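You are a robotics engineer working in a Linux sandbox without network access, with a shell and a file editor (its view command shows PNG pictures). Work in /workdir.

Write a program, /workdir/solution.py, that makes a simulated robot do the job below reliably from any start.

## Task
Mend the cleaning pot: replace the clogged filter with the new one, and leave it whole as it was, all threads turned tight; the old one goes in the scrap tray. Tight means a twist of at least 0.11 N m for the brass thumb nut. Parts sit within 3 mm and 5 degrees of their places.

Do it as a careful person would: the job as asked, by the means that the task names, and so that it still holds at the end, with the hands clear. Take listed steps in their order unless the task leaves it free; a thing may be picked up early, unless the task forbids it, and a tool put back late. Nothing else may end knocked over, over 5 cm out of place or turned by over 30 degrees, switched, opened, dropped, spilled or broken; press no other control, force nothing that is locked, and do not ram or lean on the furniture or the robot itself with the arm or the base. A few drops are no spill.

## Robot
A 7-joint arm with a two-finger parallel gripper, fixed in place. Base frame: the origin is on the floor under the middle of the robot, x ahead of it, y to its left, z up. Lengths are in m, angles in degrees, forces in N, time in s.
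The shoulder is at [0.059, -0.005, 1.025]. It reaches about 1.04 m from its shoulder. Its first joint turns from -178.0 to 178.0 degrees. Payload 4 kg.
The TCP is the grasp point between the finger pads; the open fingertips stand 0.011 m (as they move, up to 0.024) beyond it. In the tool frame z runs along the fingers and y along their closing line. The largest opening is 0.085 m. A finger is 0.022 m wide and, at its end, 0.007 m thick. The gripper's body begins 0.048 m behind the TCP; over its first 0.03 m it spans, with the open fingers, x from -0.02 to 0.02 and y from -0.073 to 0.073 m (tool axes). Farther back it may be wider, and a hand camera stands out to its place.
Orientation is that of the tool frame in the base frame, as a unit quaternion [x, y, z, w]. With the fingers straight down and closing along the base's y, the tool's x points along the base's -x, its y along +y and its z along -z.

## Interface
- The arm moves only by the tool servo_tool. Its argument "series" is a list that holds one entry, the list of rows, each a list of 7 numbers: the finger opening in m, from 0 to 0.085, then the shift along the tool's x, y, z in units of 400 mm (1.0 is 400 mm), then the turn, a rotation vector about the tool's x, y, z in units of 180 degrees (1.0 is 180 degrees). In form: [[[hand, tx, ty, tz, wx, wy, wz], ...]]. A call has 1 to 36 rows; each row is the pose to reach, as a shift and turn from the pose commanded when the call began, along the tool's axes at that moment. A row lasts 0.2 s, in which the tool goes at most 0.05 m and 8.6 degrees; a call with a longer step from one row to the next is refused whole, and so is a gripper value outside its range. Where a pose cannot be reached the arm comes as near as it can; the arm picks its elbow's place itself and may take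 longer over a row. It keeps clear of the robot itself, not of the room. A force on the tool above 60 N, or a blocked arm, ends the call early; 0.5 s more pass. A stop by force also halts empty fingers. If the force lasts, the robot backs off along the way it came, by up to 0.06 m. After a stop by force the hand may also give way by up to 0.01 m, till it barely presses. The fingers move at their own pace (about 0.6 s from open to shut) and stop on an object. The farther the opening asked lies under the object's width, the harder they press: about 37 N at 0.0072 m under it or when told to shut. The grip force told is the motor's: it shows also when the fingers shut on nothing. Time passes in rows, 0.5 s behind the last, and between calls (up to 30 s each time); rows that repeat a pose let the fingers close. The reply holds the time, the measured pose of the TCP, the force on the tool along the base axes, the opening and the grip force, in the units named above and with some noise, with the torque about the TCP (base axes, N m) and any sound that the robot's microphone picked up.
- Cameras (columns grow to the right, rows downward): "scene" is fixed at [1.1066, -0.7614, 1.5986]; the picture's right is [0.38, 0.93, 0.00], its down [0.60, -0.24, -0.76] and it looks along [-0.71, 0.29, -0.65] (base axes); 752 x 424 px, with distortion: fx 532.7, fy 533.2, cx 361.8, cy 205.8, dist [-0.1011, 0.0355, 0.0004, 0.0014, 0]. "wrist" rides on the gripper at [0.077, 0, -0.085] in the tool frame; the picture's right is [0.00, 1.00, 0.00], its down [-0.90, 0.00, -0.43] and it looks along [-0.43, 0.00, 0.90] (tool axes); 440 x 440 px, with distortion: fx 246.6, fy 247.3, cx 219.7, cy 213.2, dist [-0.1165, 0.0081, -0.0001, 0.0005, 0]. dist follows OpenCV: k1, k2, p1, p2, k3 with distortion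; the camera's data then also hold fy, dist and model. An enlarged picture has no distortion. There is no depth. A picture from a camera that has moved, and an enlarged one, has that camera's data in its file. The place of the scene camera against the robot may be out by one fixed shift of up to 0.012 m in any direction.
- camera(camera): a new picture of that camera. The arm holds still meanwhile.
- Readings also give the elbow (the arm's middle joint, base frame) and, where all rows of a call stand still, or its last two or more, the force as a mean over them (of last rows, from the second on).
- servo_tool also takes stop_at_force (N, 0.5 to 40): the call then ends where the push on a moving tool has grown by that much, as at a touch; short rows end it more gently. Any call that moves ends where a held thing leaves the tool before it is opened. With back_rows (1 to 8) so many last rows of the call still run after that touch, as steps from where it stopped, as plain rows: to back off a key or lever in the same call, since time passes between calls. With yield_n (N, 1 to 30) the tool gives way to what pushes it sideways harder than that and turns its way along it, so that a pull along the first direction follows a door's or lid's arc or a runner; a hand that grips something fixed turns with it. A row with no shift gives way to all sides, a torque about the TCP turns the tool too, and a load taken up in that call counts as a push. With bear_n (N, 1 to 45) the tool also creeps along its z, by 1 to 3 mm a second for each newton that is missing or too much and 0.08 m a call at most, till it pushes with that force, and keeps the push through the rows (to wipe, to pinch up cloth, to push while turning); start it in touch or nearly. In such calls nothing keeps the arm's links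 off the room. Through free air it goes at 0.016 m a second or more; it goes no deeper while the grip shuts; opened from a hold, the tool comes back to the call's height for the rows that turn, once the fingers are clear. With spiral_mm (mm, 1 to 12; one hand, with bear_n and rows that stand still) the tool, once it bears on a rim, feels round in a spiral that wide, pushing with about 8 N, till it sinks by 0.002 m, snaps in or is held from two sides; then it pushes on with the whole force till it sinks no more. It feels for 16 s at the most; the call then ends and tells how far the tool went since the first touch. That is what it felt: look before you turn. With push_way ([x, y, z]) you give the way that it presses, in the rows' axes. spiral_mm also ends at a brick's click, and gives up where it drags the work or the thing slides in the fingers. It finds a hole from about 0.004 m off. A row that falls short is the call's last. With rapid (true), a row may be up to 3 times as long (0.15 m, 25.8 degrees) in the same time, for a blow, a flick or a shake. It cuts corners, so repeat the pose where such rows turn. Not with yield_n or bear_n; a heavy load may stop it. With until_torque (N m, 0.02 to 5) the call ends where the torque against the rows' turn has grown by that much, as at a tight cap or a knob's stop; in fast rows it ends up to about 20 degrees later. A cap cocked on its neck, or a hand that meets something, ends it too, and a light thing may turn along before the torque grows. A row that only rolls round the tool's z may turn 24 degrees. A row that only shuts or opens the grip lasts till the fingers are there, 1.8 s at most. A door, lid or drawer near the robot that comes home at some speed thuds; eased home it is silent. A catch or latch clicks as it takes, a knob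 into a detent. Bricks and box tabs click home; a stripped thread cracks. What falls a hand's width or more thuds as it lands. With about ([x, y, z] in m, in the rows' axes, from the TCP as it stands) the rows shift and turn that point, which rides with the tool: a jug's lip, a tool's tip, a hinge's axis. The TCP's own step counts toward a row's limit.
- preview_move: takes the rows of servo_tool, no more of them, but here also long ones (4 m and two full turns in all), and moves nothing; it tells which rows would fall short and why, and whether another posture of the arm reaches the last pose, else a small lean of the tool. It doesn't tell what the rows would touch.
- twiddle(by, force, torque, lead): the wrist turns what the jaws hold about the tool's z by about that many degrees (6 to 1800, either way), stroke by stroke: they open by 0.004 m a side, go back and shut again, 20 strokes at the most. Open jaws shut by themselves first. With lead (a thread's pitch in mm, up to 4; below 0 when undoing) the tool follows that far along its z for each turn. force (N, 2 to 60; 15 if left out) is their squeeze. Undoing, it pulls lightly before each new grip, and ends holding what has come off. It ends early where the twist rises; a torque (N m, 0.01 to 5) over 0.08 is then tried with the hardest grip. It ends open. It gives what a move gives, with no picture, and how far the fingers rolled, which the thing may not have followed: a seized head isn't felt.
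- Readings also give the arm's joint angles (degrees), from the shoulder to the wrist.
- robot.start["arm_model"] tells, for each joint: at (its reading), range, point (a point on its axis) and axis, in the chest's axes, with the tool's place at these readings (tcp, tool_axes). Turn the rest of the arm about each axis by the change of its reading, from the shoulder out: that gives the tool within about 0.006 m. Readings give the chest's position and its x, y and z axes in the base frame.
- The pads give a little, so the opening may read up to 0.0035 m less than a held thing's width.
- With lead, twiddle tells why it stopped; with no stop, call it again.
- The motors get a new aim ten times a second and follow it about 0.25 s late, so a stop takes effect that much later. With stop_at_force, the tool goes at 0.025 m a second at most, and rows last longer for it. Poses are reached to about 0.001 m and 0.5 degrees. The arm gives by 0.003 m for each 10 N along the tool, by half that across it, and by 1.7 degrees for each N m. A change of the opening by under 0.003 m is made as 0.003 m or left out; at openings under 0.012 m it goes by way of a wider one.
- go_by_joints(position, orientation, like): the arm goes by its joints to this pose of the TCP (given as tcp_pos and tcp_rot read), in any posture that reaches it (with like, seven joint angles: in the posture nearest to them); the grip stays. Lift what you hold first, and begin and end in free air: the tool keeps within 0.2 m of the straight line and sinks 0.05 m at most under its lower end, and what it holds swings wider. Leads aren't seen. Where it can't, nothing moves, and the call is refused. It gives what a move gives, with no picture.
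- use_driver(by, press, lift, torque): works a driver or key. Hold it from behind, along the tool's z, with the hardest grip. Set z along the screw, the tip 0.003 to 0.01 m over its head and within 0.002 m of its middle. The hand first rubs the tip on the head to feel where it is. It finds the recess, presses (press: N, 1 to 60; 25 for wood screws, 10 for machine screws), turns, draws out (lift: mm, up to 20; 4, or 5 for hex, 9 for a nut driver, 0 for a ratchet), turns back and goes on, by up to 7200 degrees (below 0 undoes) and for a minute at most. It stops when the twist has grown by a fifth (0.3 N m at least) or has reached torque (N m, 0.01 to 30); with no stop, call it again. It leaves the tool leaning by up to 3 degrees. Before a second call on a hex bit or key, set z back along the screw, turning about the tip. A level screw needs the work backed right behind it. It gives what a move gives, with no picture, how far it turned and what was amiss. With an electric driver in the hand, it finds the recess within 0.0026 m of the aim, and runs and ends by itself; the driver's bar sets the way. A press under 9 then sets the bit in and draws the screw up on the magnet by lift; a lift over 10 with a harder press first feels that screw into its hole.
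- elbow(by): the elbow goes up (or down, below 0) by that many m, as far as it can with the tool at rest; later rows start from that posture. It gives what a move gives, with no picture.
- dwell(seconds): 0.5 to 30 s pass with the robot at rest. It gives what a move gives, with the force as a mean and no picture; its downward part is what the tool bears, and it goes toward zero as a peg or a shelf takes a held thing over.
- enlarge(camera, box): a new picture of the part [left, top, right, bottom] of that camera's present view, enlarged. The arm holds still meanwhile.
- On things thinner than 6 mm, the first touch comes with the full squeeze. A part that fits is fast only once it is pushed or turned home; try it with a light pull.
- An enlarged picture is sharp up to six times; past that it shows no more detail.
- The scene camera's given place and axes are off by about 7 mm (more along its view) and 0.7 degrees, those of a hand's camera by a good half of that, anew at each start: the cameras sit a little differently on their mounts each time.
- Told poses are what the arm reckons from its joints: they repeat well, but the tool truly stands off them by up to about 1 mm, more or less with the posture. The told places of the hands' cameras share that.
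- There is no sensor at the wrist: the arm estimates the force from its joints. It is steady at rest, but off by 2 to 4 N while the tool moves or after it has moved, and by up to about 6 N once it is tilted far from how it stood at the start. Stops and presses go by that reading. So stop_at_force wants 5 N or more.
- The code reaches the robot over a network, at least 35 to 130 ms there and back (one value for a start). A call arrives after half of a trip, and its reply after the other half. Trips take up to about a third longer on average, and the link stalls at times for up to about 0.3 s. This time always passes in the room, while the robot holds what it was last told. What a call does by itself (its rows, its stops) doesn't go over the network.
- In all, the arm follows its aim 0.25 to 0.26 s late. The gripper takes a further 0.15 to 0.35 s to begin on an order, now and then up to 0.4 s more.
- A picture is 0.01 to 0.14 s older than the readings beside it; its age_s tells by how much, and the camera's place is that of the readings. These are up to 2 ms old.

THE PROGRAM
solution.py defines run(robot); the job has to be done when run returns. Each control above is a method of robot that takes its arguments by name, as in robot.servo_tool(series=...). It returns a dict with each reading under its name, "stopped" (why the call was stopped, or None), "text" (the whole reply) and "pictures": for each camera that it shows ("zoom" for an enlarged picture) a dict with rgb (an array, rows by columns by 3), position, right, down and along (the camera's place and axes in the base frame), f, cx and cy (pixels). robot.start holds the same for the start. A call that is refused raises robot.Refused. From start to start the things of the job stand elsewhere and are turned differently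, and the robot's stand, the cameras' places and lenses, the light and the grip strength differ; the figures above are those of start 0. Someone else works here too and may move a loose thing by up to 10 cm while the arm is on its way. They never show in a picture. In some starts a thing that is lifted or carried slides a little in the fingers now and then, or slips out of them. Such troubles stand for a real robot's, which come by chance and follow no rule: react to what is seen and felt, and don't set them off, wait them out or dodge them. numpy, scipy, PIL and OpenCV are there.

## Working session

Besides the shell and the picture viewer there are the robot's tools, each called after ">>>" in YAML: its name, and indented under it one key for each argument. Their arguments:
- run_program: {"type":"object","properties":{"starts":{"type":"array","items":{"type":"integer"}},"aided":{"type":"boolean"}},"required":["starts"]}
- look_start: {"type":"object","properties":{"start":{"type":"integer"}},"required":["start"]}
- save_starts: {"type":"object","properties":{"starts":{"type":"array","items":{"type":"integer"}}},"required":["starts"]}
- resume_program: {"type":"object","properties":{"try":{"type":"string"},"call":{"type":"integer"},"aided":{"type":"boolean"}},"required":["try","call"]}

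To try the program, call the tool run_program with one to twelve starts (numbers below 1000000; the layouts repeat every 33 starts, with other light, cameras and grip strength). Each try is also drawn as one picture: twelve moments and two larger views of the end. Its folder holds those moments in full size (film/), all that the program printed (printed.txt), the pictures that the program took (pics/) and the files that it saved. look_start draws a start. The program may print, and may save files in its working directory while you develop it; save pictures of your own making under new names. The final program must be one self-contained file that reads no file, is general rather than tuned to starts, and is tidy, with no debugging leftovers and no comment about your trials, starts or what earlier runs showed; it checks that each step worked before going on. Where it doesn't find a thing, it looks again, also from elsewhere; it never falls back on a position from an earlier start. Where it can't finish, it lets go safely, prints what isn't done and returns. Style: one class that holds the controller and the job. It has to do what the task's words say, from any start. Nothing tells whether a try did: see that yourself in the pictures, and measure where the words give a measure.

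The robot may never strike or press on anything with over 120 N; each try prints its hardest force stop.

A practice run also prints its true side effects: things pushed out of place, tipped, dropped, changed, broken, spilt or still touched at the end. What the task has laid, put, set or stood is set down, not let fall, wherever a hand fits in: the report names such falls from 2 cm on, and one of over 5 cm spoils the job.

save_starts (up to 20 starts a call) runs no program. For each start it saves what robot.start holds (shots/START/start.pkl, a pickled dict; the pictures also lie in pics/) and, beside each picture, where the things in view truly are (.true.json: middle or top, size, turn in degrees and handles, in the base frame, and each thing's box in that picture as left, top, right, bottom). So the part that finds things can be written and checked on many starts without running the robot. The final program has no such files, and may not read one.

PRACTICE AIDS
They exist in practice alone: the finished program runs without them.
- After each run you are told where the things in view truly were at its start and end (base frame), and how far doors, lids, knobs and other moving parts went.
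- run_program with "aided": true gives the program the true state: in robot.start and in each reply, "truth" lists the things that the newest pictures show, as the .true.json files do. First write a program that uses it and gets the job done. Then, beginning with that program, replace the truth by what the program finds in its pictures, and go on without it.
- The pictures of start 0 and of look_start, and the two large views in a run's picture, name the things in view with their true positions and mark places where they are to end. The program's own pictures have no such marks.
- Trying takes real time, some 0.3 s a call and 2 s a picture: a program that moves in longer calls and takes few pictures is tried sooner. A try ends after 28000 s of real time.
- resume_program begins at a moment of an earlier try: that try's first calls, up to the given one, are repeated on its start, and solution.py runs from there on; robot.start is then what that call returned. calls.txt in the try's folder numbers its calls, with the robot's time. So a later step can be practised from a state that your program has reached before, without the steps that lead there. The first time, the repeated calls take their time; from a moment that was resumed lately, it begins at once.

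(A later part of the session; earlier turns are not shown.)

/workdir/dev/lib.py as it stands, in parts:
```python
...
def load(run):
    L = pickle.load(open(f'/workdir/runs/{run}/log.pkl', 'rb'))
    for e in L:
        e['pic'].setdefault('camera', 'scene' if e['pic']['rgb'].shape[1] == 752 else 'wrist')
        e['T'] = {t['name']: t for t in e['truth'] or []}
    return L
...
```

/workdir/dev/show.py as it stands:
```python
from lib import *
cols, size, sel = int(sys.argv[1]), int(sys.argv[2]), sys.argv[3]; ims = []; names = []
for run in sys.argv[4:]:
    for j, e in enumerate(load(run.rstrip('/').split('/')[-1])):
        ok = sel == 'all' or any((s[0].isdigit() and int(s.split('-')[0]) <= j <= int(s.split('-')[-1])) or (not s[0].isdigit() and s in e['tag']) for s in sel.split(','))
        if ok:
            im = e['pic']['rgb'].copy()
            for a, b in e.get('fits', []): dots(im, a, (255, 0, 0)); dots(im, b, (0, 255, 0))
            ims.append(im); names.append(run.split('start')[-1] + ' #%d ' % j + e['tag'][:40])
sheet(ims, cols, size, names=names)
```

```bash
cd /workdir; sed -i 's/int(abs(m.robot.start\[.pictures.\]\[.scene.\]\[.position.\]\[0\]) \* 1e5)/round(abs(m.robot.start["pictures"]["scene"]["position"][0]) * 1e4)/' dev/exp4.py; grep -n seed dev/exp4.py | head -2; (cat src/main.py dev/tail.py dev/exp4.py; echo "SALT = 0; LIMIT = 600; PARTS = [NUT, GUARD, NEW, OLD]") > solution.py; cd dev; python - <<'E'
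from lib import *
G={}
for i in range(33):
    s=pickle.load(open(f'/workdir/shots/{i}/start.pkl','rb')); G.setdefault(round(abs(s['pictures']['scene']['position'][0])*1e4)%4,[]).append(i)
print(G)
E
```

```text
21:    seed = round(abs(m.robot.start["pictures"]["scene"]["position"][0]) * 1e4) + SALT; rng = np.random.default_rng(seed)
22:    part = PARTS[seed % len(PARTS)]
{2: [0, 7, 26, 32], 0: [1, 3, 6, 10, 13, 14, 18, 20], 1: [2, 4, 8, 11, 15, 16, 22, 23, 24, 25, 29, 31], 3: [5, 9, 12, 17, 19, 21, 27, 28, 30]}
```

>>> run_program:
  starts: [1,10,14,20,4,22,0,26,32,9,12,27]
  aided: true

```text
start 1: the program ran to its end; ended at 336 s after 212 calls; force stops 0; side effects: none; picture: runs/021_start1/film.png
truly, at the start (base frame, m): cleaning pot middle [0.29, -0.44, 0.803], turned -173.0 degrees; new filter middle [0.401, -0.489, 0.753], turned -83.0 degrees; blue filter guard middle [0.287, -0.44, 0.843], turned -173.0 degrees; brass thumb nut middle [0.287, -0.44, 0.866], turned -173.0 degrees; clogged filter middle [0.287, -0.44, 0.841], turned -173.0 degrees; scrap tray top [0.121, -0.494, 0.744], turned -178.0 degrees
truly, at the end (base frame, m): cleaning pot middle [0.294, -0.445, 0.803], turned -113.0 degrees; new filter middle [0.401, -0.489, 0.753], turned -83.0 degrees; blue filter guard middle [0.293, -0.448, 0.843], turned -113.0 degrees; brass thumb nut middle [0.273, -0.934, 0.753], turned -85.0 degrees; clogged filter middle [0.293, -0.448, 0.841], turned -114.0 degrees; scrap tray top [0.121, -0.494, 0.744], turned -178.0 degrees
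Setback (recover): the thumb nut lies out of reach
Setback (recover): the thumb nut lies out of reach
Setback (recover): the thumb nut lies out of reach
Setback (recover): the thumb nut lies out of reach
Setback (recover): the thumb nut lies out of reach
Setback (recover): the thumb nut lies out of reach
Setback (recover): the thumb nut lies out of reach
Setback (recover): the thumb nut lies out of reach

start 10: the program ran to its end; ended at 621 s after 374 calls; force stops 0; side effects: filter nut is still touched; picture: runs/021_start10/film.png
truly, at the start (base frame, m): cleaning pot middle [0.332, -0.445, 0.803], turned -177.0 degrees; new filter middle [0.354, -0.588, 0.753], turned -95.0 degrees; blue filter guard middle [0.329, -0.445, 0.843], turned -177.0 degrees; brass thumb nut middle [0.329, -0.445, 0.866], turned -177.0 degrees; clogged filter middle [0.329, -0.445, 0.841], turned -177.0 degrees; scrap tray top [0.063, -0.543, 0.744], turned -160.0 degrees
truly, at the end (base frame, m): cleaning pot middle [0.331, -0.439, 0.803], turned -147.0 degrees; new filter middle [0.354, -0.588, 0.753], turned -95.0 degrees; blue filter guard middle [0.327, -0.441, 0.843], turned -152.0 degrees; brass thumb nut middle [0.498, -0.397, 0.917], turned -35.0 degrees; clogged filter middle [0.328, -0.44, 0.841], turned -148.0 degrees; scrap tray top [0.063, -0.543, 0.744], turned -160.0 degrees

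start 14: the program ran to its end; ended at 503 s after 344 calls; force stops 0; side effects: none; picture: runs/021_start14/film.png
truly, at the start (base frame, m): cleaning pot middle [0.299, -0.556, 0.803], turned -175.0 degrees; new filter middle [0.417, -0.568, 0.753], turned -59.0 degrees; blue filter guard middle [0.295, -0.556, 0.843], turned -175.0 degrees; brass thumb nut middle [0.295, -0.556, 0.866], turned -175.0 degrees; clogged filter middle [0.295, -0.556, 0.841], turned -175.0 degrees; scrap tray top [0.146, -0.551, 0.744], turned -149.0 degrees
truly, at the end (base frame, m): cleaning pot middle [0.299, -0.556, 0.803], turned -175.0 degrees; new filter middle [0.417, -0.568, 0.753], turned -59.0 degrees; blue filter guard middle [0.295, -0.556, 0.843], turned -175.0 degrees; brass thumb nut middle [0.169, -1.02, 0.753], turned -169.0 degrees; scrap tray top [0.146, -0.551, 0.744], turned -149.0 degrees; scrap tray middle [0.146, -0.551, 0.749], turned -149.0 degrees
Setback (recover): the thumb nut is nowhere to be seen
Setback (recover): the thumb nut is nowhere to be seen
Setback (recover): the thumb nut is nowhere to be seen
Setback (recover): the thumb nut is nowhere to be seen
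Setback (recover): the thumb nut is nowhere to be seen
Setback (recover): the thumb nut is nowhere to be seen
Setback (recover): the thumb nut is nowhere to be seen
Setback (recover): the thumb nut is nowhere to be seen

start 20: the program ran to its end; ended at 608 s after 393 calls; force stops 0; side effects: filter nut is still touched; picture: runs/021_start20/film.png
truly, at the start (base frame, m): cleaning pot middle [0.408, -0.58, 0.803], turned -173.0 degrees; new filter middle [0.375, -0.69, 0.753], turned -85.0 degrees; blue filter guard middle [0.405, -0.58, 0.843], turned -173.0 degrees; brass thumb nut middle [0.405, -0.58, 0.866], turned -173.0 degrees; clogged filter middle [0.405, -0.58, 0.841], turned -173.0 degrees; scrap tray top [0.085, -0.655, 0.744], turned 177.0 degrees
truly, at the end (base frame, m): cleaning pot middle [0.409, -0.578, 0.803], turned -171.0 degrees; new filter middle [0.375, -0.69, 0.753], turned -85.0 degrees; blue filter guard middle [0.405, -0.578, 0.843], turned -171.0 degrees; brass thumb nut middle [0.278, -0.46, 0.917], turned 163.0 degrees; clogged filter middle [0.405, -0.579, 0.841], turned -171.0 degrees; scrap tray top [0.085, -0.655, 0.744], turned 177.0 degrees; scrap tray middle [0.085, -0.655, 0.749], turned 177.0 degrees

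start 4: the program ran to its end; ended at 316 s after 184 calls; force stops 0; side effects: none; picture: runs/021_start4/film.png
truly, at the start (base frame, m): cleaning pot middle [0.28, -0.663, 0.803], turned 164.0 degrees; new filter middle [0.375, -0.584, 0.753], turned -92.0 degrees; blue filter guard middle [0.276, -0.662, 0.843], turned 164.0 degrees; brass thumb nut middle [0.276, -0.662, 0.866], turned 164.0 degrees; scrap tray top [0.068, -0.587, 0.744], turned -168.0 degrees
truly, at the end (base frame, m): cleaning pot middle [0.279, -0.664, 0.803], turned 166.0 degrees; blue filter guard middle [0.054, -0.991, 0.758], turned 95.0 degrees; brass thumb nut middle [0.234, -0.494, 0.748], turned -145.0 degrees; scrap tray top [0.068, -0.587, 0.744], turned -168.0 degrees; scrap tray middle [0.068, -0.587, 0.749], turned -168.0 degrees
Setback (recover): the guard lies out of reach
Setback (recover): the guard lies out of reach
Setback (recover): the guard lies out of reach
Setback (recover): the guard lies out of reach
Setback (recover): the guard lies out of reach
Setback (recover): the guard lies out of reach
Setback (recover): the guard lies out of reach
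Setback (recover): the guard lies out of reach

start 22: the program ran to its end; ended at 639 s after 387 calls; force stops 0; side effects: filter guard is still touched; picture: runs/021_start22/film.png
truly, at the start (base frame, m): cleaning pot middle [0.295, -0.63, 0.803], turned -145.0 degrees; new filter middle [0.441, -0.637, 0.753], turned -98.0 degrees; blue filter guard middle [0.292, -0.632, 0.843], turned -145.0 degrees; brass thumb nut middle [0.292, -0.632, 0.866], turned -145.0 degrees; scrap tray top [0.114, -0.591, 0.744], turned -176.0 degrees
truly, at the end (base frame, m): cleaning pot middle [0.295, -0.63, 0.803], turned -145.0 degrees; new filter middle [0.441, -0.638, 0.753], turned -98.0 degrees; blue filter guard middle [0.369, -0.473, 0.915], turned 158.0 degrees; brass thumb nut middle [0.251, -0.462, 0.748], turned -82.0 degrees; clogged filter middle [0.292, -0.632, 0.841], turned -144.0 degrees; scrap tray top [0.114, -0.591, 0.744], turned -176.0 degrees; scrap tray middle [0.114, -0.591, 0.749], turned -176.0 degrees
Setback (recover): the part met something above the table

start 0: the program ran to its end; ended at 621 s after 406 calls; force stops 0; side effects: new filter is still touched; picture: runs/021_start0/film.png
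truly, at the start (base frame, m): cleaning pot middle [0.335, -0.637, 0.803], turned -129.0 degrees; new filter middle [0.464, -0.644, 0.753], turned -75.0 degrees; blue filter guard middle [0.333, -0.64, 0.843], turned -129.0 degrees; brass thumb nut middle [0.333, -0.64, 0.866], turned -129.0 degrees; scrap tray top [0.171, -0.611, 0.744], turned 172.0 degrees
truly, at the end (base frame, m): cleaning pot middle [0.335, -0.637, 0.803], turned -129.0 degrees; new filter middle [0.377, -0.469, 0.917], turned -158.0 degrees; blue filter guard middle [0.333, -0.64, 0.843], turned -129.0 degrees; brass thumb nut middle [0.333, -0.64, 0.866], turned -129.0 degrees; clogged filter middle [0.333, -0.64, 0.841], turned -129.0 degrees; scrap tray top [0.171, -0.611, 0.744], turned 172.0 degrees; scrap tray middle [0.171, -0.611, 0.749], turned 172.0 degrees

start 26: the program ran to its end; ended at 1280 s after 869 calls; force stops 0; side effects: scrap tray was pushed out of place; scrap tray was dropped, not set down; picture: runs/021_start26/film.png
truly, at the start (base frame, m): cleaning pot middle [0.311, -0.598, 0.803], turned 177.0 degrees; new filter middle [0.438, -0.543, 0.753], turned -78.0 degrees; blue filter guard middle [0.307, -0.597, 0.843], turned 177.0 degrees; brass thumb nut middle [0.307, -0.597, 0.866], turned 177.0 degrees; clogged filter middle [0.307, -0.597, 0.841], turned 177.0 degrees; scrap tray top [0.12, -0.525, 0.744], turned -168.0 degrees; scrap tray middle [0.12, -0.525, 0.749], turned -168.0 degrees
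truly, at the end (base frame, m): cleaning pot middle [0.311, -0.598, 0.803], turned 177.0 degrees; new filter middle [0.398, -0.481, 0.757], turned 175.0 degrees; blue filter guard middle [0.307, -0.597, 0.843], turned 177.0 degrees; brass thumb nut middle [0.307, -0.597, 0.866], turned 177.0 degrees; scrap tray top [0.388, -0.463, 0.744], turned 125.0 degrees; scrap tray middle [0.388, -0.463, 0.749], turned 125.0 degrees
Setback (recover): the new filter is nowhere to be seen
Setback (recover): the new filter is nowhere to be seen
Setback (recover): the new filter is nowhere to be seen
Setback (recover): the new filter is nowhere to be seen
Setback (recover): the new filter is nowhere to be seen
Setback (recover): the new filter is nowhere to be seen
Setback (recover): the new filter is nowhere to be seen
Setback (recover): the new filter is nowhere to be seen

start 32: the program ran to its end; ended at 676 s after 453 calls; force stops 0; side effects: new filter is still touched; picture: runs/021_start32/film.png
truly, at the start (base frame, m): cleaning pot middle [0.301, -0.59, 0.803], turned -163.0 degrees; new filter middle [0.328, -0.698, 0.753], turned -98.0 degrees; blue filter guard middle [0.298, -0.591, 0.843], turned -163.0 degrees; brass thumb nut middle [0.298, -0.591, 0.866], turned -163.0 degrees; scrap tray top [0.025, -0.644, 0.744], turned -172.0 degrees
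truly, at the end (base frame, m): cleaning pot middle [0.301, -0.59, 0.803], turned -163.0 degrees; new filter middle [0.22, -0.433, 0.917], turned -33.0 degrees; blue filter guard middle [0.298, -0.591, 0.843], turned -163.0 degrees; brass thumb nut middle [0.298, -0.591, 0.866], turned -163.0 degrees; scrap tray top [0.025, -0.644, 0.744], turned -172.0 degrees; scrap tray middle [0.025, -0.644, 0.749], turned -172.0 degrees
Setback (recover): the new filter is no longer where it was

start 9: the program ran to its end; ended at 613 s after 388 calls; force stops 0; side effects: old filter is still touched; old filter was dropped, not set down; picture: runs/021_start9/film.png
truly, at the start (base frame, m): cleaning pot middle [0.329, -0.62, 0.803], turned 120.0 degrees; new filter middle [0.454, -0.554, 0.753], turned -98.0 degrees; blue filter guard middle [0.327, -0.617, 0.843], turned 120.0 degrees; brass thumb nut middle [0.327, -0.617, 0.866], turned 120.0 degrees; clogged filter middle [0.327, -0.617, 0.841], turned 120.0 degrees; scrap tray top [0.162, -0.504, 0.744], turned 162.0 degrees; scrap tray middle [0.162, -0.504, 0.749], turned 162.0 degrees
truly, at the end (base frame, m): cleaning pot middle [0.33, -0.619, 0.803], turned 121.0 degrees; new filter middle [0.454, -0.554, 0.753], turned -98.0 degrees; blue filter guard middle [0.322, -0.44, 0.755], turned 127.0 degrees; brass thumb nut middle [0.159, -0.66, 0.748], turned 173.0 degrees; clogged filter middle [0.241, -0.577, 0.917], turned -74.0 degrees; scrap tray top [0.162, -0.504, 0.744], turned 162.0 degrees; scrap tray middle [0.162, -0.504, 0.749], turned 162.0 degrees

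start 12: the program ran to its end; ended at 487 s after 324 calls; force stops 0; side effects: old filter is still touched; old filter was dropped, not set down; picture: runs/021_start12/film.png
truly, at the start (base frame, m): cleaning pot middle [0.164, -0.42, 0.803], turned 119.0 degrees; new filter middle [0.335, -0.557, 0.753], turned -98.0 degrees; blue filter guard middle [0.163, -0.417, 0.843], turned 119.0 degrees; brass thumb nut middle [0.163, -0.417, 0.866], turned 119.0 degrees; clogged filter middle [0.163, -0.417, 0.841], turned 119.0 degrees; scrap tray top [0.021, -0.493, 0.744], turned 178.0 degrees; scrap tray middle [0.021, -0.493, 0.749], turned 178.0 degrees
truly, at the end (base frame, m): cleaning pot middle [0.168, -0.416, 0.803], turned 165.0 degrees; new filter middle [0.335, -0.557, 0.753], turned -98.0 degrees; blue filter guard middle [0.331, -0.357, 0.755], turned -171.0 degrees; brass thumb nut middle [0.34, -0.438, 0.748], turned -162.0 degrees; clogged filter middle [0.103, -0.343, 0.919], turned 165.0 degrees; scrap tray top [0.021, -0.493, 0.744], turned 178.0 degrees; scrap tray middle [0.021, -0.493, 0.749], turned 178.0 degrees
Traceback (most recent call last):

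start 27: the program ran to its end; ended at 606 s after 380 calls; force stops 0; side effects: old filter is still touched; old filter was dropped, not set down; picture: runs/021_start27/film.png
truly, at the start (base frame, m): cleaning pot middle [0.36, -0.574, 0.803], turned 168.0 degrees; new filter middle [0.453, -0.477, 0.753], turned -79.0 degrees; blue filter guard middle [0.356, -0.574, 0.843], turned 168.0 degrees; brass thumb nut middle [0.356, -0.574, 0.866], turned 168.0 degrees; scrap tray top [0.184, -0.457, 0.744], turned -164.0 degrees; scrap tray middle [0.184, -0.457, 0.749], turned -164.0 degrees
truly, at the end (base frame, m): cleaning pot middle [0.359, -0.574, 0.803], turned 170.0 degrees; new filter middle [0.453, -0.477, 0.753], turned -79.0 degrees; blue filter guard middle [0.335, -0.401, 0.755], turned 176.0 degrees; brass thumb nut middle [0.189, -0.63, 0.748], turned -153.0 degrees; clogged filter middle [0.27, -0.546, 0.918], turned -162.0 degrees; scrap tray top [0.184, -0.457, 0.744], turned -164.0 degrees; scrap tray middle [0.184, -0.457, 0.749], turned -164.0 degrees
```

```bash
cd /workdir; for s in 1 10 14 20 4 22 0 26 32 9 12 27; do echo == $s; grep -E "X " runs/021_start$s/log.txt | sed 's/array//g; s/TRUE//; s/pot \[.*//' | cut -c1-110; done; tail -12 runs/021_start12/log.txt | cut -c1-200
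```

```text
== 1
 199.8 X drop thumb nut from pot 0.181 tilt 40 ('', [0.115, -0.654, 0.748], -18.0, 180) 
 285.6 X result True 97s ('', [0.298, -0.625, 0.916], 16.0, 1) (([ 0.3 , -0.63,  0.91]), ([ 0., -0.,  1.]))
 292.8 X drop thumb nut from pot 0.096 tilt 20 ('', [0.273, -0.934, 0.753], -85.0, 90) 
 333.6 X result False 48s ('', [0.273, -0.934, 0.753], -85.0, 90) None
== 10
 211.2 X drop thumb nut from pot 0.150 tilt 20 ('', [0.23, -0.439, 0.748], -114.0, 0) 
 234.7 X result True 35s ('', [0.23, -0.438, 0.917], -114.0, 0) (([ 0.23, -0.44,  0.91]), ([0., 0., 1.]))
 243.7 X drop thumb nut from pot 0.018 tilt 0 ('', [0.488, -0.54, 0.748], 18.0, 180) 
 399.1 X result True 164s ('', [0.5, -0.395, 0.916], -117.0, 1) (([ 0.5 , -0.4 ,  0.91]), ([ 0., -0.,  1.]))
 407.8 X drop thumb nut from pot 0.156 tilt 0 ('', [0.191, -0.363, 0.748], -145.0, 0) 
 424.4 X result True 25s ('', [0.191, -0.364, 0.916], -145.0, 0) (([ 0.19, -0.36,  0.91]), ([-0.  , -0.01,  1.
 431.9 X drop thumb nut from pot 0.131 tilt 20 ('', [0.553, -0.385, 0.753], 57.0, 90) 
 521.9 X result True 98s ('', [0.499, -0.396, 0.915], -115.0, 1) (([ 0.5 , -0.4 ,  0.91]), ([-0., -0.,  1.]))
 529.4 X drop thumb nut from pot 0.031 tilt 40 ('', [0.173, -0.462, 0.748], -100.0, 180) 
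 621.0 X result True 99s ('', [0.498, -0.397, 0.917], -35.0, 0) (([ 0.5 , -0.4 ,  0.91]), ([ 0., -0.,  1.]))
== 14
 214.1 X drop thumb nut from pot 0.022 tilt 20 ('', [0.169, -1.02, 0.753], -169.0, 90) 
 501.1 X result False 298s ('', [0.169, -1.02, 0.753], -169.0, 90) None
== 20
 220.6 X drop thumb nut from pot 0.150 tilt 20 ('', [0.339, -0.811, 0.748], -156.0, 180) 
 311.0 X result True 103s ('', [0.276, -0.457, 0.917], 106.0, 1) (([ 0.28, -0.46,  0.91]), ([-0., -0.,  1.]))
 317.9 X drop thumb nut from pot 0.132 tilt 0 ('', [0.263, -0.585, 0.748], 86.0, 0) 
 333.1 X result True 22s ('', [0.264, -0.584, 0.917], 86.0, 1) (([ 0.26, -0.58,  0.91]), ([ 0., -0.,  1.]))
 340.6 X drop thumb nut from pot 0.181 tilt 0 ('', [0.424, -0.376, 0.748], 70.0, 0) 
 357.1 X result True 24s ('', [0.424, -0.376, 0.916], 70.0, 1) (([ 0.42, -0.38,  0.91]), ([-0.,  0.,  1.]))
 365.1 X drop thumb nut from pot 0.087 tilt 0 ('', [0.263, -0.642, 0.748], 43.0, 0) 
 382.0 X result True 25s ('', [0.264, -0.641, 0.917], 43.0, 0) (([ 0.26, -0.64,  0.91]), ([-0., -0.,  1.]))
 388.8 X drop thumb nut from pot 0.196 tilt 0 ('', [0.182, -0.645, 0.748], 31.0, 0) 
 404.7 X result True 23s ('', [0.183, -0.645, 0.916], 30.0, 1) (([ 0.18, -0.64,  0.91]), ([-0.,  0.,  1.]))
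 411.7 X drop thumb nut from pot 0.110 tilt 40 ('', [0.25, -0.691, 0.748], 171.0, 0) 
 438.4 X result True 34s ('', [0.251, -0.692, 0.918], 171.0, 4) (([ 0.25, -0.69,  0.91]), ([-0.01,  0.07,  1. 
 447.0 X drop thumb nut from pot 0.156 tilt 40 ('', [0.487, -0.517, 0.753], -136.0, 90) 
 534.9 X result True 96s ('', [0.278, -0.457, 0.917], 122.0, 0) (([ 0.28, -0.46,  0.91]), ([-0.,  0.,  1.]))
 541.1 X drop thumb nut from pot 0.120 tilt 0 ('', [0.303, -0.503, 0.748], 132.0, 0) 
 557.3 X result True 22s ('', [0.303, -0.502, 0.916], 132.0, 0) (([ 0.3 , -0.5 ,  0.91]), ([-0., -0.,  1.]))
 564.9 X drop thumb nut from pot 0.088 tilt 20 ('', [0.346, -0.501, 0.748], -160.0, 0) 
 607.9 X result True 51s ('', [0.278, -0.46, 0.917], 163.0, 1) (([ 0.28, -0.46,  0.91]), ([ 0., -0.,  1.]))
== 4
 266.1 X drop guard from pot 0.037 tilt 20 ('', [0.054, -0.991, 0.758], 95.0, 90) 
 312.9 X result False 53s ('', [0.054, -0.991, 0.758], 95.0, 90) None
== 22
 244.9 X drop guard from pot 0.192 tilt 0 ('', [0.192, -0.46, 0.755], -146.0, 0) 
 262.3 X result True 24s ('', [0.192, -0.46, 0.916], -147.0, 0) (([ 0.19, -0.46,  0.9 ]), ([-0., -0.,  1.]))
 269.8 X drop guard from pot 0.046 tilt 0 ('', [-0.191, -0.585, 0.758], 171.0, 90) 
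 366.6 X result True 104s ('', [0.033, -0.564, 0.913], 132.0, 0) (([ 0.03, -0.56,  0.9 ]), ([ 0., -0.,  1.]))
 375.1 X drop guard from pot 0.163 tilt 20 ('', [0.108, -0.807, 0.755], -57.0, 180) 
 469.5 X result True 103s ('', [0.388, -0.482, 0.915], -91.0, 0) (([ 0.39, -0.48,  0.9 ]), ([0., 0., 1.]))
 476.1 X drop guard from pot 0.135 tilt 0 ('', [0.39, -0.597, 0.758], -131.0, 90) 
 575.4 X result True 106s ('', [0.366, -0.47, 0.916], -76.0, 0) (([ 0.37, -0.47,  0.9 ]), ([ 0., -0.,  1.]))
 582.4 X drop guard from pot 0.006 tilt 0 ('', [0.672, -0.73, 0.758], 65.0, 90) 
 638.4 X result True 63s ('', [0.369, -0.472, 0.915], 158.0, 0) (([ 0.37, -0.47,  0.9 ]), ([ 0., -0.,  1.]))
== 0
  84.7 X drop new filter from pot 0.062 tilt 0 ('', [0.254, -0.661, 0.753], -136.0, 90) 
 133.0 X result True 55s ('', [0.378, -0.464, 0.916], 31.0, 0) (([ 0.38, -0.46,  0.9 ]), ([ 0., -0.,  1.]))
 141.0 X drop new filter from pot 0.164 tilt 0 ('', [0.166, -0.676, 0.753], -1.0, 0) 
 158.1 X result True 25s ('', [0.166, -0.676, 0.917], -1.0, 0) (([ 0.17, -0.67,  0.9 ]), ([ 0., -0.,  1.]))
 166.8 X drop new filter from pot 0.189 tilt 0 ('', [0.549, -0.633, 0.753], 36.0, 90) 
 248.0 X result True 90s ('', [0.458, -0.51, 0.918], -101.0, 0) (([ 0.46, -0.51,  0.9 ]), ([-0.,  0.,  1.]))
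 255.5 X drop new filter from pot 0.063 tilt 40 ('', [0.249, -0.656, 0.753], -151.0, 90) 
 332.1 X result True 84s ('', [0.375, -0.466, 0.917], 34.0, 0) (([ 0.37, -0.46,  0.9 ]), ([ 0., -0.,  1.]))
 340.0 X drop new filter from pot 0.057 tilt 20 ('', [0.31, -0.723, 0.753], 19.0, 90) 
 420.3 X result True 88s ('', [0.376, -0.468, 0.917], -23.0, 0) (([ 0.37, -0.47,  0.9 ]), ([0., 0., 1.]))
 426.6 X drop new filter from pot 0.126 tilt 0 ('', [0.404, -0.519, 0.753], -2.0, 0) 
 441.8 X result True 22s ('', [0.404, -0.519, 0.917], -2.0, 0) (([ 0.4 , -0.52,  0.9 ]), ([ 0., -0.,  1.]))
 448.8 X drop new filter from pot 0.056 tilt 20 ('', [0.269, -0.647, 0.753], 21.0, 90) 
 555.5 X result True 114s ('', [0.373, -0.469, 0.917], 78.0, 0) (([ 0.37, -0.47,  0.9 ]), ([-0., -0.,  1.]))
 562.6 X drop new filter from pot 0.053 tilt 0 ('', [0.363, -0.517, 0.753], 157.0, 90) 
 621.3 X result True 66s ('', [0.377, -0.469, 0.917], -158.0, 0) (([ 0.38, -0.47,  0.9 ]), ([-0.,  0.,  1.]))
== 26
  83.1 X drop new filter from pot 0.112 tilt 0 ('', [0.2, -0.517, 0.753], -76.0, 90) 
 146.7 X result True 72s ('', [0.265, -0.424, 0.916], 124.0, 0) (([ 0.26, -0.43,  0.9 ]), ([-0.,  0.,  1.]))
 154.1 X drop new filter from pot 0.066 tilt 0 ('', [0.227, -0.624, 0.753], 95.0, 0) 
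 195.6 X result True 49s ('', [0.227, -0.623, 0.917], 96.0, 0) (([ 0.23, -0.62,  0.9 ]), ([-0., -0.,  1.]))
 204.3 X drop new filter from pot 0.132 tilt 40 ('', [0.284, -0.502, 0.753], 45.0, 90) 
 304.8 X result True 109s ('', [0.264, -0.429, 0.917], -78.0, 0) (([ 0.26, -0.43,  0.9 ]), ([0., 0., 1.]))
 312.3 X drop new filter from pot 0.054 tilt 40 ('', [0.396, -0.576, 0.753], 4.0, 90) 
 363.7 X result True 59s ('', [0.271, -0.426, 0.917], 63.0, 0) (([ 0.27, -0.43,  0.9 ]), ([ 0., -0.,  1.]))
 371.1 X drop new filter from pot 0.107 tilt 0 ('', [0.402, -0.533, 0.753], 70.0, 0) 
 387.0 X result True 23s ('', [0.401, -0.534, 0.917], 70.0, 0) (([ 0.4 , -0.53,  0.9 ]), ([-0., -0.,  1.]))
 395.8 X drop new filter from pot 0.188 tilt 20 ('', [0.102, -0.55, 0.757], -41.0, 0) 
 416.5 X result True 30s ('', [0.103, -0.549, 0.914], -34.0, 0) (([ 0.1 , -0.55,  0.9 ]), ([-0.,  0.,  1.]))
 424.6 X drop new filter from pot 0.120 tilt 0 ('', [0.398, -0.481, 0.757], 175.0, 90) 
1278.3 X result False 862s ('', [0.398, -0.481, 0.757], 175.0, 90) None
== 32
  78.2 X drop new filter from pot 0.173 tilt 0 ('', [0.159, -0.442, 0.753], -121.0, 0) 
 124.0 X result True 54s ('', [0.075, -0.395, 0.916], -124.0, 1) (([ 0.07, -0.4 ,  0.9 ]), ([ 0., -0.,  1.]))
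 131.2 X drop new filter from pot 0.151 tilt 0 ('', [0.117, -0.569, 0.753], -109.0, 0) 
 145.2 X result True 21s ('', [0.118, -0.569, 0.917], -110.0, 0) (([ 0.12, -0.57,  0.9 ]), ([-0., -0.,  1.]))
 152.3 X drop new filter from pot 0.090 tilt 0 ('', [0.282, -0.485, 0.753], -108.0, 0) 
 170.7 X result True 26s ('', [0.281, -0.485, 0.917], -109.0, 0) (([ 0.28, -0.48,  0.9 ]), ([-0., -0.,  1.]))
 179.6 X drop new filter from pot 0.188 tilt 0 ('', [0.32, -0.382, 0.753], 114.0, 0) 
 194.2 X result True 24s ('', [0.32, -0.383, 0.917], 135.0, 0) (([ 0.32, -0.38,  0.9 ]), ([-0., -0.,  1.]))
 201.5 X drop new filter from pot 0.146 tilt 20 ('', [0.185, -0.538, 0.753], 22.0, 90) 
 298.6 X result True 104s ('', [0.221, -0.433, 0.917], 151.0, 0) (([ 0.22, -0.43,  0.9 ]), ([ 0., -0.,  1.]))
 305.4 X drop new filter from pot 0.081 tilt 40 ('', [0.362, -0.499, 0.753], 166.0, 90) 
 351.5 X result True 53s ('', [0.357, -0.429, 0.917], -66.0, 0) (([ 0.36, -0.43,  0.9 ]), ([ 0., -0.,  1.]))
 358.8 X drop new filter from pot 0.056 tilt 40 ('', [0.187, -0.537, 0.753], 28.0, 90) 
 452.8 X result True 101s ('', [0.219, -0.433, 0.918], -31.0, 0) (([ 0.22, -0.43,  0.9 ]), ([ 0., -0.,  1.]))
 459.5 X drop new filter from pot 0.048 tilt 20 ('', [0.184, -0.519, 0.753], -124.0, 90) 
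 545.5 X result True 93s ('', [0.221, -0.433, 0.916], -31.0, 0) (([ 0.22, -0.43,  0.9 ]), ([-0.,  0.,  1.]))
 552.2 X drop new filter from pot 0.099 tilt 0 ('', [0.342, -0.472, 0.753], -48.0, 0) 
 566.4 X result True 21s ('', [0.342, -0.473, 0.917], -48.0, 0) (([ 0.34, -0.47,  0.9 ]), ([-0., -0.,  1.]))
 572.9 X drop new filter from pot 0.130 tilt 20 ('', [0.461, -0.552, 0.753], -149.0, 90) 
 676.1 X result True 110s ('', [0.22, -0.433, 0.917], -33.0, 0) (([ 0.22, -0.43,  0.9 ]), ([-0., -0.,  1.]))
== 9
 278.3 X drop clogged filter from pot 0.059 tilt 0 ('', [0.407, -0.589, 0.753], 93.0, 0) 
 296.7 X result True 25s ('', [0.407, -0.588, 0.917], 93.0, 1) (([ 0.41, -0.59,  0.9 ]), ([-0.01,  0.01,  1.  
 304.8 X drop clogged filter from pot 0.006 tilt 20 ('', [0.213, -0.709, 0.753], -39.0, 90) 
 335.7 X result True 39s ('', [0.215, -0.71, 0.915], -40.0, 88) (([ 0.2 , -0.72,  0.92]), ([ 0.63,  0.77, -0.0
 343.9 X drop clogged filter from pot 0.138 tilt 40 ('', [0.452, -0.665, 0.753], -162.0, 90) 
 373.9 X result True 38s ('', [0.452, -0.665, 0.916], -166.0, 94) (([ 0.46, -0.68,  0.91]), ([-0.3 ,  0.95, -0
 382.0 X drop clogged filter from pot 0.180 tilt 0 ('', [0.219, -0.358, 0.753], -124.0, 90) 
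 408.6 X result True 35s ('', [0.22, -0.357, 0.916], -126.0, 89) (([ 0.21, -0.35,  0.92]), ([ 0.83, -0.56, -0.
 416.6 X drop clogged filter from pot 0.075 tilt 20 ('', [0.415, -0.593, 0.753], 33.0, 90) 
 446.4 X result True 38s ('', [0.414, -0.591, 0.918], 31.0, 91) (([ 0.42, -0.6 ,  0.92]), ([-0.53,  0.85,  0. 
 454.9 X drop clogged filter from pot 0.142 tilt 20 ('', [0.162, -0.574, 0.753], 106.0, 90) 
 471.6 X result True 25s ('', [0.161, -0.574, 0.917], 105.0, 91) (([ 0.17, -0.57,  0.92]), ([-0.97, -0.26,  0.
 480.3 X drop clogged filter from pot 0.152 tilt 40 ('', [0.374, -0.503, 0.753], 60.0, 0) 
 511.8 X result True 40s ('', [0.374, -0.504, 0.917], 60.0, 0) (([ 0.37, -0.5 ,  0.9 ]), ([ 0.  , -0.01,  1.  
 519.8 X drop clogged filter from pot 0.045 tilt 0 ('', [0.281, -0.481, 0.753], 57.0, 0) 
 550.7 X result True 39s ('', [0.281, -0.481, 0.917], 58.0, 0) (([ 0.28, -0.48,  0.9 ]), ([0., 0., 1.]))
 558.1 X drop clogged filter from pot 0.153 tilt 20 ('', [0.298, -0.508, 0.753], 36.0, 90) 
 574.0 X result True 23s ('', [0.297, -0.508, 0.917], 28.0, 92) (([ 0.29, -0.5 ,  0.92]), ([ 0.58, -0.81,  0. 
 580.6 X drop clogged filter from pot 0.009 tilt 20 ('', [0.241, -0.578, 0.753], -74.0, 90) 
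 613.3 X result True 39s ('', [0.241, -0.577, 0.917], -74.0, 90) (([ 0.25, -0.57,  0.92]), ([-0.96, -0.28,  0.
== 12
 264.3 X drop clogged filter from pot 0.179 tilt 40 ('', [-0.052, -0.342, 0.753], 156.0, 0) 
 295.1 X result True 39s ('', [-0.051, -0.342, 0.915], 156.0, 0) (([-0.05, -0.34,  0.9 ]), ([-0.,  0.,  1.]))
 303.3 X drop clogged filter from pot 0.036 tilt 40 ('', [0.277, -0.361, 0.753], 62.0, 90) 
 319.2 X result True 24s ('', [0.277, -0.359, 0.915], 62.0, 90) (([ 0.29, -0.36,  0.92]), ([-0.88,  0.48, -0. 
 327.0 X drop clogged filter from pot 0.147 tilt 0 ('', [0.005, -0.403, 0.753], -50.0, 180) 
 345.5 X result True 26s ('', [0.005, -0.402, 0.916], -51.0, 180) (([ 0.01, -0.4 ,  0.9 ]), ([-0., -0.,  1.]))
 352.5 X drop clogged filter from pot 0.075 tilt 20 ('', [0.166, -0.341, 0.753], -38.0, 180) 
 371.2 X result True 26s ('', [0.165, -0.34, 0.916], -23.0, 179) (([ 0.17, -0.34,  0.9 ]), ([-0.,  0.,  1.]))
 379.0 X drop clogged filter from pot 0.171 tilt 20 ('', [0.382, -0.396, 0.753], 66.0, 90) 
 393.6 X result True 22s ('', [0.381, -0.394, 0.916], 66.0, 89) (([ 0.39, -0.4 ,  0.92]), ([-0.91,  0.41, -0. 
 401.8 X drop clogged filter from pot 0.151 tilt 0 ('', [0.063, -0.276, 0.753], 93.0, 90) 
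 417.4 X result True 24s ('', [0.064, -0.275, 0.917], 92.0, 89) (([ 0.05, -0.28,  0.91]), ([1.  , 0.05, 0.  ])
 423.8 X drop clogged filter from pot 0.089 tilt 0 ('', [0.111, -0.331, 0.753], 107.0, 90) 
 440.1 X result True 23s ('', [0.111, -0.33, 0.922], 108.0, 90) (([ 0.1 , -0.33,  0.92]), ([0.96, 0.29, 0.  ])
 448.9 X drop clogged filter from pot 0.114 tilt 20 ('', [0.273, -0.346, 0.753], -150.0, 90) 
 462.9 X result True 23s ('', [0.273, -0.345, 0.914], -151.0, 90) (([ 0.28, -0.35,  0.91]), ([-0.48,  0.88,  0
 470.5 X drop clogged filter from pot 0.128 tilt 0 ('', [0.032, -0.39, 0.753], 174.0, 90) 
 485.6 X result True 23s ('', [0.033, -0.389, 0.917], 174.0, 89) (([ 0.03, -0.38,  0.92]), ([-0.1, -1. ,  0. ]
== 27
 279.6 X drop clogged filter from pot 0.152 tilt 0 ('', [0.386, -0.409, 0.753], -34.0, 90) 
 307.9 X result True 35s ('', [0.387, -0.409, 0.915], -34.0, 90) (([ 0.38, -0.42,  0.92]), ([0.56, 0.83, 0.  ]
 314.5 X drop clogged filter from pot 0.193 tilt 0 ('', [0.303, -0.36, 0.753], -57.0, 90) 
 327.6 X result True 20s ('', [0.3, -0.361, 0.915], -57.0, 91) (([ 0.31, -0.35,  0.92]), ([-0.84, -0.54, -0.  
 335.0 X drop clogged filter from pot 0.027 tilt 40 ('', [0.234, -0.619, 0.753], -58.0, 90) 
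 363.4 X result True 36s ('', [0.234, -0.619, 0.915], -58.0, 90) (([ 0.22, -0.63,  0.92]), ([0.85, 0.53, 0.  ]
 371.3 X drop clogged filter from pot 0.117 tilt 20 ('', [0.257, -0.564, 0.753], -16.0, 0) 
 388.7 X result True 25s ('', [0.256, -0.565, 0.917], -15.0, 0) (([ 0.25, -0.56,  0.9 ]), ([-0.,  0.,  1.]))
 395.6 X drop clogged filter from pot 0.073 tilt 0 ('', [0.367, -0.44, 0.753], 26.0, 90) 
 409.8 X result True 21s ('', [0.365, -0.44, 0.915], 26.0, 90) (([ 0.37, -0.45,  0.92]), ([-0.43,  0.9 ,  0.  
 416.7 X drop clogged filter from pot 0.044 tilt 0 ('', [0.295, -0.577, 0.753], 9.0, 90) 
 435.1 X result True 25s ('', [0.295, -0.574, 0.921], 13.0, 90) (([ 0.29, -0.59,  0.92]), ([-0.21,  0.98, -0. 
 443.0 X drop clogged filter from pot 0.174 tilt 0 ('', [0.329, -0.316, 0.753], 47.0, 90) 
 456.2 X result True 21s ('', [0.328, -0.317, 0.915], 48.0, 90) (([ 0.34, -0.32,  0.92]), ([-0.74,  0.67,  0. 
 464.4 X drop clogged filter from pot 0.026 tilt 0 ('', [0.266, -0.572, 0.753], -160.0, 90) 
 497.1 X result True 41s ('', [0.266, -0.571, 0.915], -158.0, 89) (([ 0.27, -0.58,  0.92]), ([-0.34,  0.94,  0
 505.9 X drop clogged filter from pot 0.172 tilt 0 ('', [0.563, -0.49, 0.753], 137.0, 90) 
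 535.2 X result True 38s ('', [0.564, -0.489, 0.915], 136.0, 91) (([ 0.55, -0.5 ,  0.92]), ([0.68, 0.73, 0.  ]
 542.3 X drop clogged filter from pot 0.065 tilt 0 ('', [0.43, -0.534, 0.753], 129.0, 90) 
 559.9 X result True 25s ('', [0.43, -0.533, 0.915], 129.0, 90) (([ 0.42, -0.54,  0.92]), ([0.77, 0.63, 0.  ])
 568.9 X drop clogged filter from pot 0.182 tilt 20 ('', [0.134, -0.715, 0.753], 156.0, 90) 
 582.8 X result True 23s ('', [0.134, -0.715, 0.915], 159.0, 94) (([ 0.13, -0.73,  0.92]), ([ 0.41,  0.91, -0.
 590.5 X drop clogged filter from pot 0.053 tilt 0 ('', [0.27, -0.548, 0.753], -162.0, 90) 
 606.2 X result True 23s ('', [0.27, -0.546, 0.918], -162.0, 92) (([ 0.27, -0.56,  0.92]), ([-0.31,  0.95,  0.
  File "solution.py", line 1263, in job
    drop(m, rng, rng.choice([0, 0, 20, 40]), (0.0, 0.2) if part is not NEW else (0.04, 0.2))
    ~~~~^^^^^^^^^^^^^^^^^^^^^^^^^^^^^^^^^^^^^^^^^^^^^^^^^^^^^^^^^^^^^^^^^^^^^^^^^^^^^^^^^^^^
  File "solution.py", line 1243, in drop
    m.travel(p, m.frame(p, 0, tilt))
    ~~~~~~~~^^^^^^^^^^^^^^^^^^^^^^^^
  File "solution.py", line 1141, in travel
    self.move(above, axes, step=0.025 if self.held else 0.04, opening=opening)
    ~~~~~~~~~^^^^^^^^^^^^^^^^^^^^^^^^^^^^^^^^^^^^^^^^^^^^^^^^^^^^^^^^^^^^^^^^^
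  File "solution.py", line 1122, in move
    raise RuntimeError(f'the arm stopped short: {self.state["stopped"] or "out of reach"}')
RuntimeError: the arm stopped short: out of reach
```

```bash
cd /workdir; sed -n '/ 395.8 X drop/,$p' runs/021_start26/log.txt | sed 's/array//g; s/TRUE//' | cut -c1-230 | head -34; cd dev; python show.py 4 440 $(python -c "
from lib import *
L=load('021_start26'); print(','.join(str(j) for j,e in enumerate(L) if 396<e['r']['clock']<470))") ../runs/021_start26
```

```text
 395.8 X drop new filter from pot 0.188 tilt 20 ('', [0.102, -0.55, 0.757], -41.0, 0) pot [ 0.31 -0.6   0.74]
 395.8 STEP recover real 638
 398.4   recognise 57 new filter [  75.4 -526.4  739.7] (([ 102.5 , -550.72,  743.7 ]), ([0., 0., 1.]), 'q 0.89') ('', [0.102, -0.55, 0.757], -41.0, 0)
 398.4   plan [ 102.5  -550.72  775.7 ] turn 90 lean [0. 0.] room 2.7
 408.9   fit 58 shift_of<grasp<take<take_upright d [-0.51 -0.25  0.  ] q 0.94
 408.9   settle grasp<take<take_upright [-0.31  0.03 -0.6 ] 0.0s
 414.9   held new filter [-0.3  -0.09 32.9 ] [ 0. -0. -1.] 0.0285 j567 [10.1, 48.3, 82.9]
 416.5 X result True 30s ('', [0.103, -0.549, 0.914], -34.0, 0) (([ 0.1 , -0.55,  0.9 ]), ([-0.,  0.,  1.]))
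 420.9   stop drop<job<run<<module> [0.3641, -0.4209, 0.9354] [-1.0, -0.2, 0.6]  ['heard: thud, thud']
 424.6 X drop new filter from pot 0.120 tilt 0 ('', [0.398, -0.481, 0.757], 175.0, 90) pot [ 0.31 -0.6   0.74]
 424.6 STEP recover real 679
 426.6   recognise 59 new filter [ 364.1 -420.9  739.7] None ('', [0.398, -0.481, 0.757], 175.0, 90)
 426.6   recognise 61 new filter [ 332.1 -458.9  739.7] None ('', [0.398, -0.481, 0.757], 175.0, 90)
 426.6   recognise 62 new filter [ 252.1 -450.9  739.7] None ('', [0.398, -0.481, 0.757], 175.0, 90)
 426.6   recognise 63 new filter [ 384.1 -530.9  739.7] None ('', [0.398, -0.481, 0.757], 175.0, 90)
 437.7   recognise 65 new filter [ 388.1 -404.9  739.7] None ('', [0.398, -0.481, 0.757], 175.0, 90)
 441.3   recognise 66 new filter [ 334.1 -442.9  739.7] None ('', [0.398, -0.481, 0.757], 175.0, 90)
 444.6   recognise 67 new filter [ 442.1 -484.9  739.7] None ('', [0.398, -0.481, 0.757], 175.0, 90)
 444.6   recognise 69 new filter [ 332.1 -458.9  739.7] None ('', [0.398, -0.481, 0.757], 175.0, 90)
 444.6   recognise 70 new filter [ 138.1 -448.9  739.7] None ('', [0.398, -0.481, 0.757], 175.0, 90)
 444.6   recognise 71 new filter [ 384.1 -530.9  739.7] None ('', [0.398, -0.481, 0.757], 175.0, 90)
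 458.4   recognise 73 new filter [ 332.1 -438.9  739.7] None ('', [0.398, -0.481, 0.757], 175.0, 90)
 461.9   recognise 74 new filter [ 380.1 -404.9  739.7] None ('', [0.398, -0.481, 0.757], 175.0, 90)
 465.3   recognise 75 new filter [ 336.1 -470.9  739.7] None ('', [0.398, -0.481, 0.757], 175.0, 90)
 465.3   recognise 77 new filter [ 332.1 -458.9  739.7] None ('', [0.398, -0.481, 0.757], 175.0, 90)
 465.3   recognise 78 new filter [ 384.1 -530.9  739.7] None ('', [0.398, -0.481, 0.757], 175.0, 90)
 465.3   recognise 79 new filter [ 386.1 -414.9  739.7] None ('', [0.398, -0.481, 0.757], 175.0, 90)
 480.2   recognise 81 new filter [ 394.1 -400.9  739.7] None ('', [0.398, -0.481, 0.757], 175.0, 90)
 483.4   recognise 82 new filter [ 442.1 -490.9  739.7] None ('', [0.398, -0.481, 0.757], 175.0, 90)
 486.5   recognise 83 new filter [ 412.1 -194.9  739.7] None ('', [0.398, -0.481, 0.757], 175.0, 90)
 486.5   recognise 85 new filter [ 280.1 -374.9  739.7] (([ 276.19, -371.16,  752.7 ]), ([ 0.26, -0.97,  0.  ]), 'q 0.61') ('', [0.398, -0.481, 0.757], 175.0, 90)
 486.5   recognise 86 new filter [ 384.1 -530.9  739.7] None ('', [0.398, -0.481, 0.757], 175.0, 90)
 486.5   recognise 87 new filter [ 340.1 -422.9  739.7] None ('', [0.398, -0.481, 0.757], 175.0, 90)
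 497.8   recognise 88 new filter [ 279.58 -383.71  739.7 ] None ('', [0.398, -0.481, 0.757], 175.0, 90)
```

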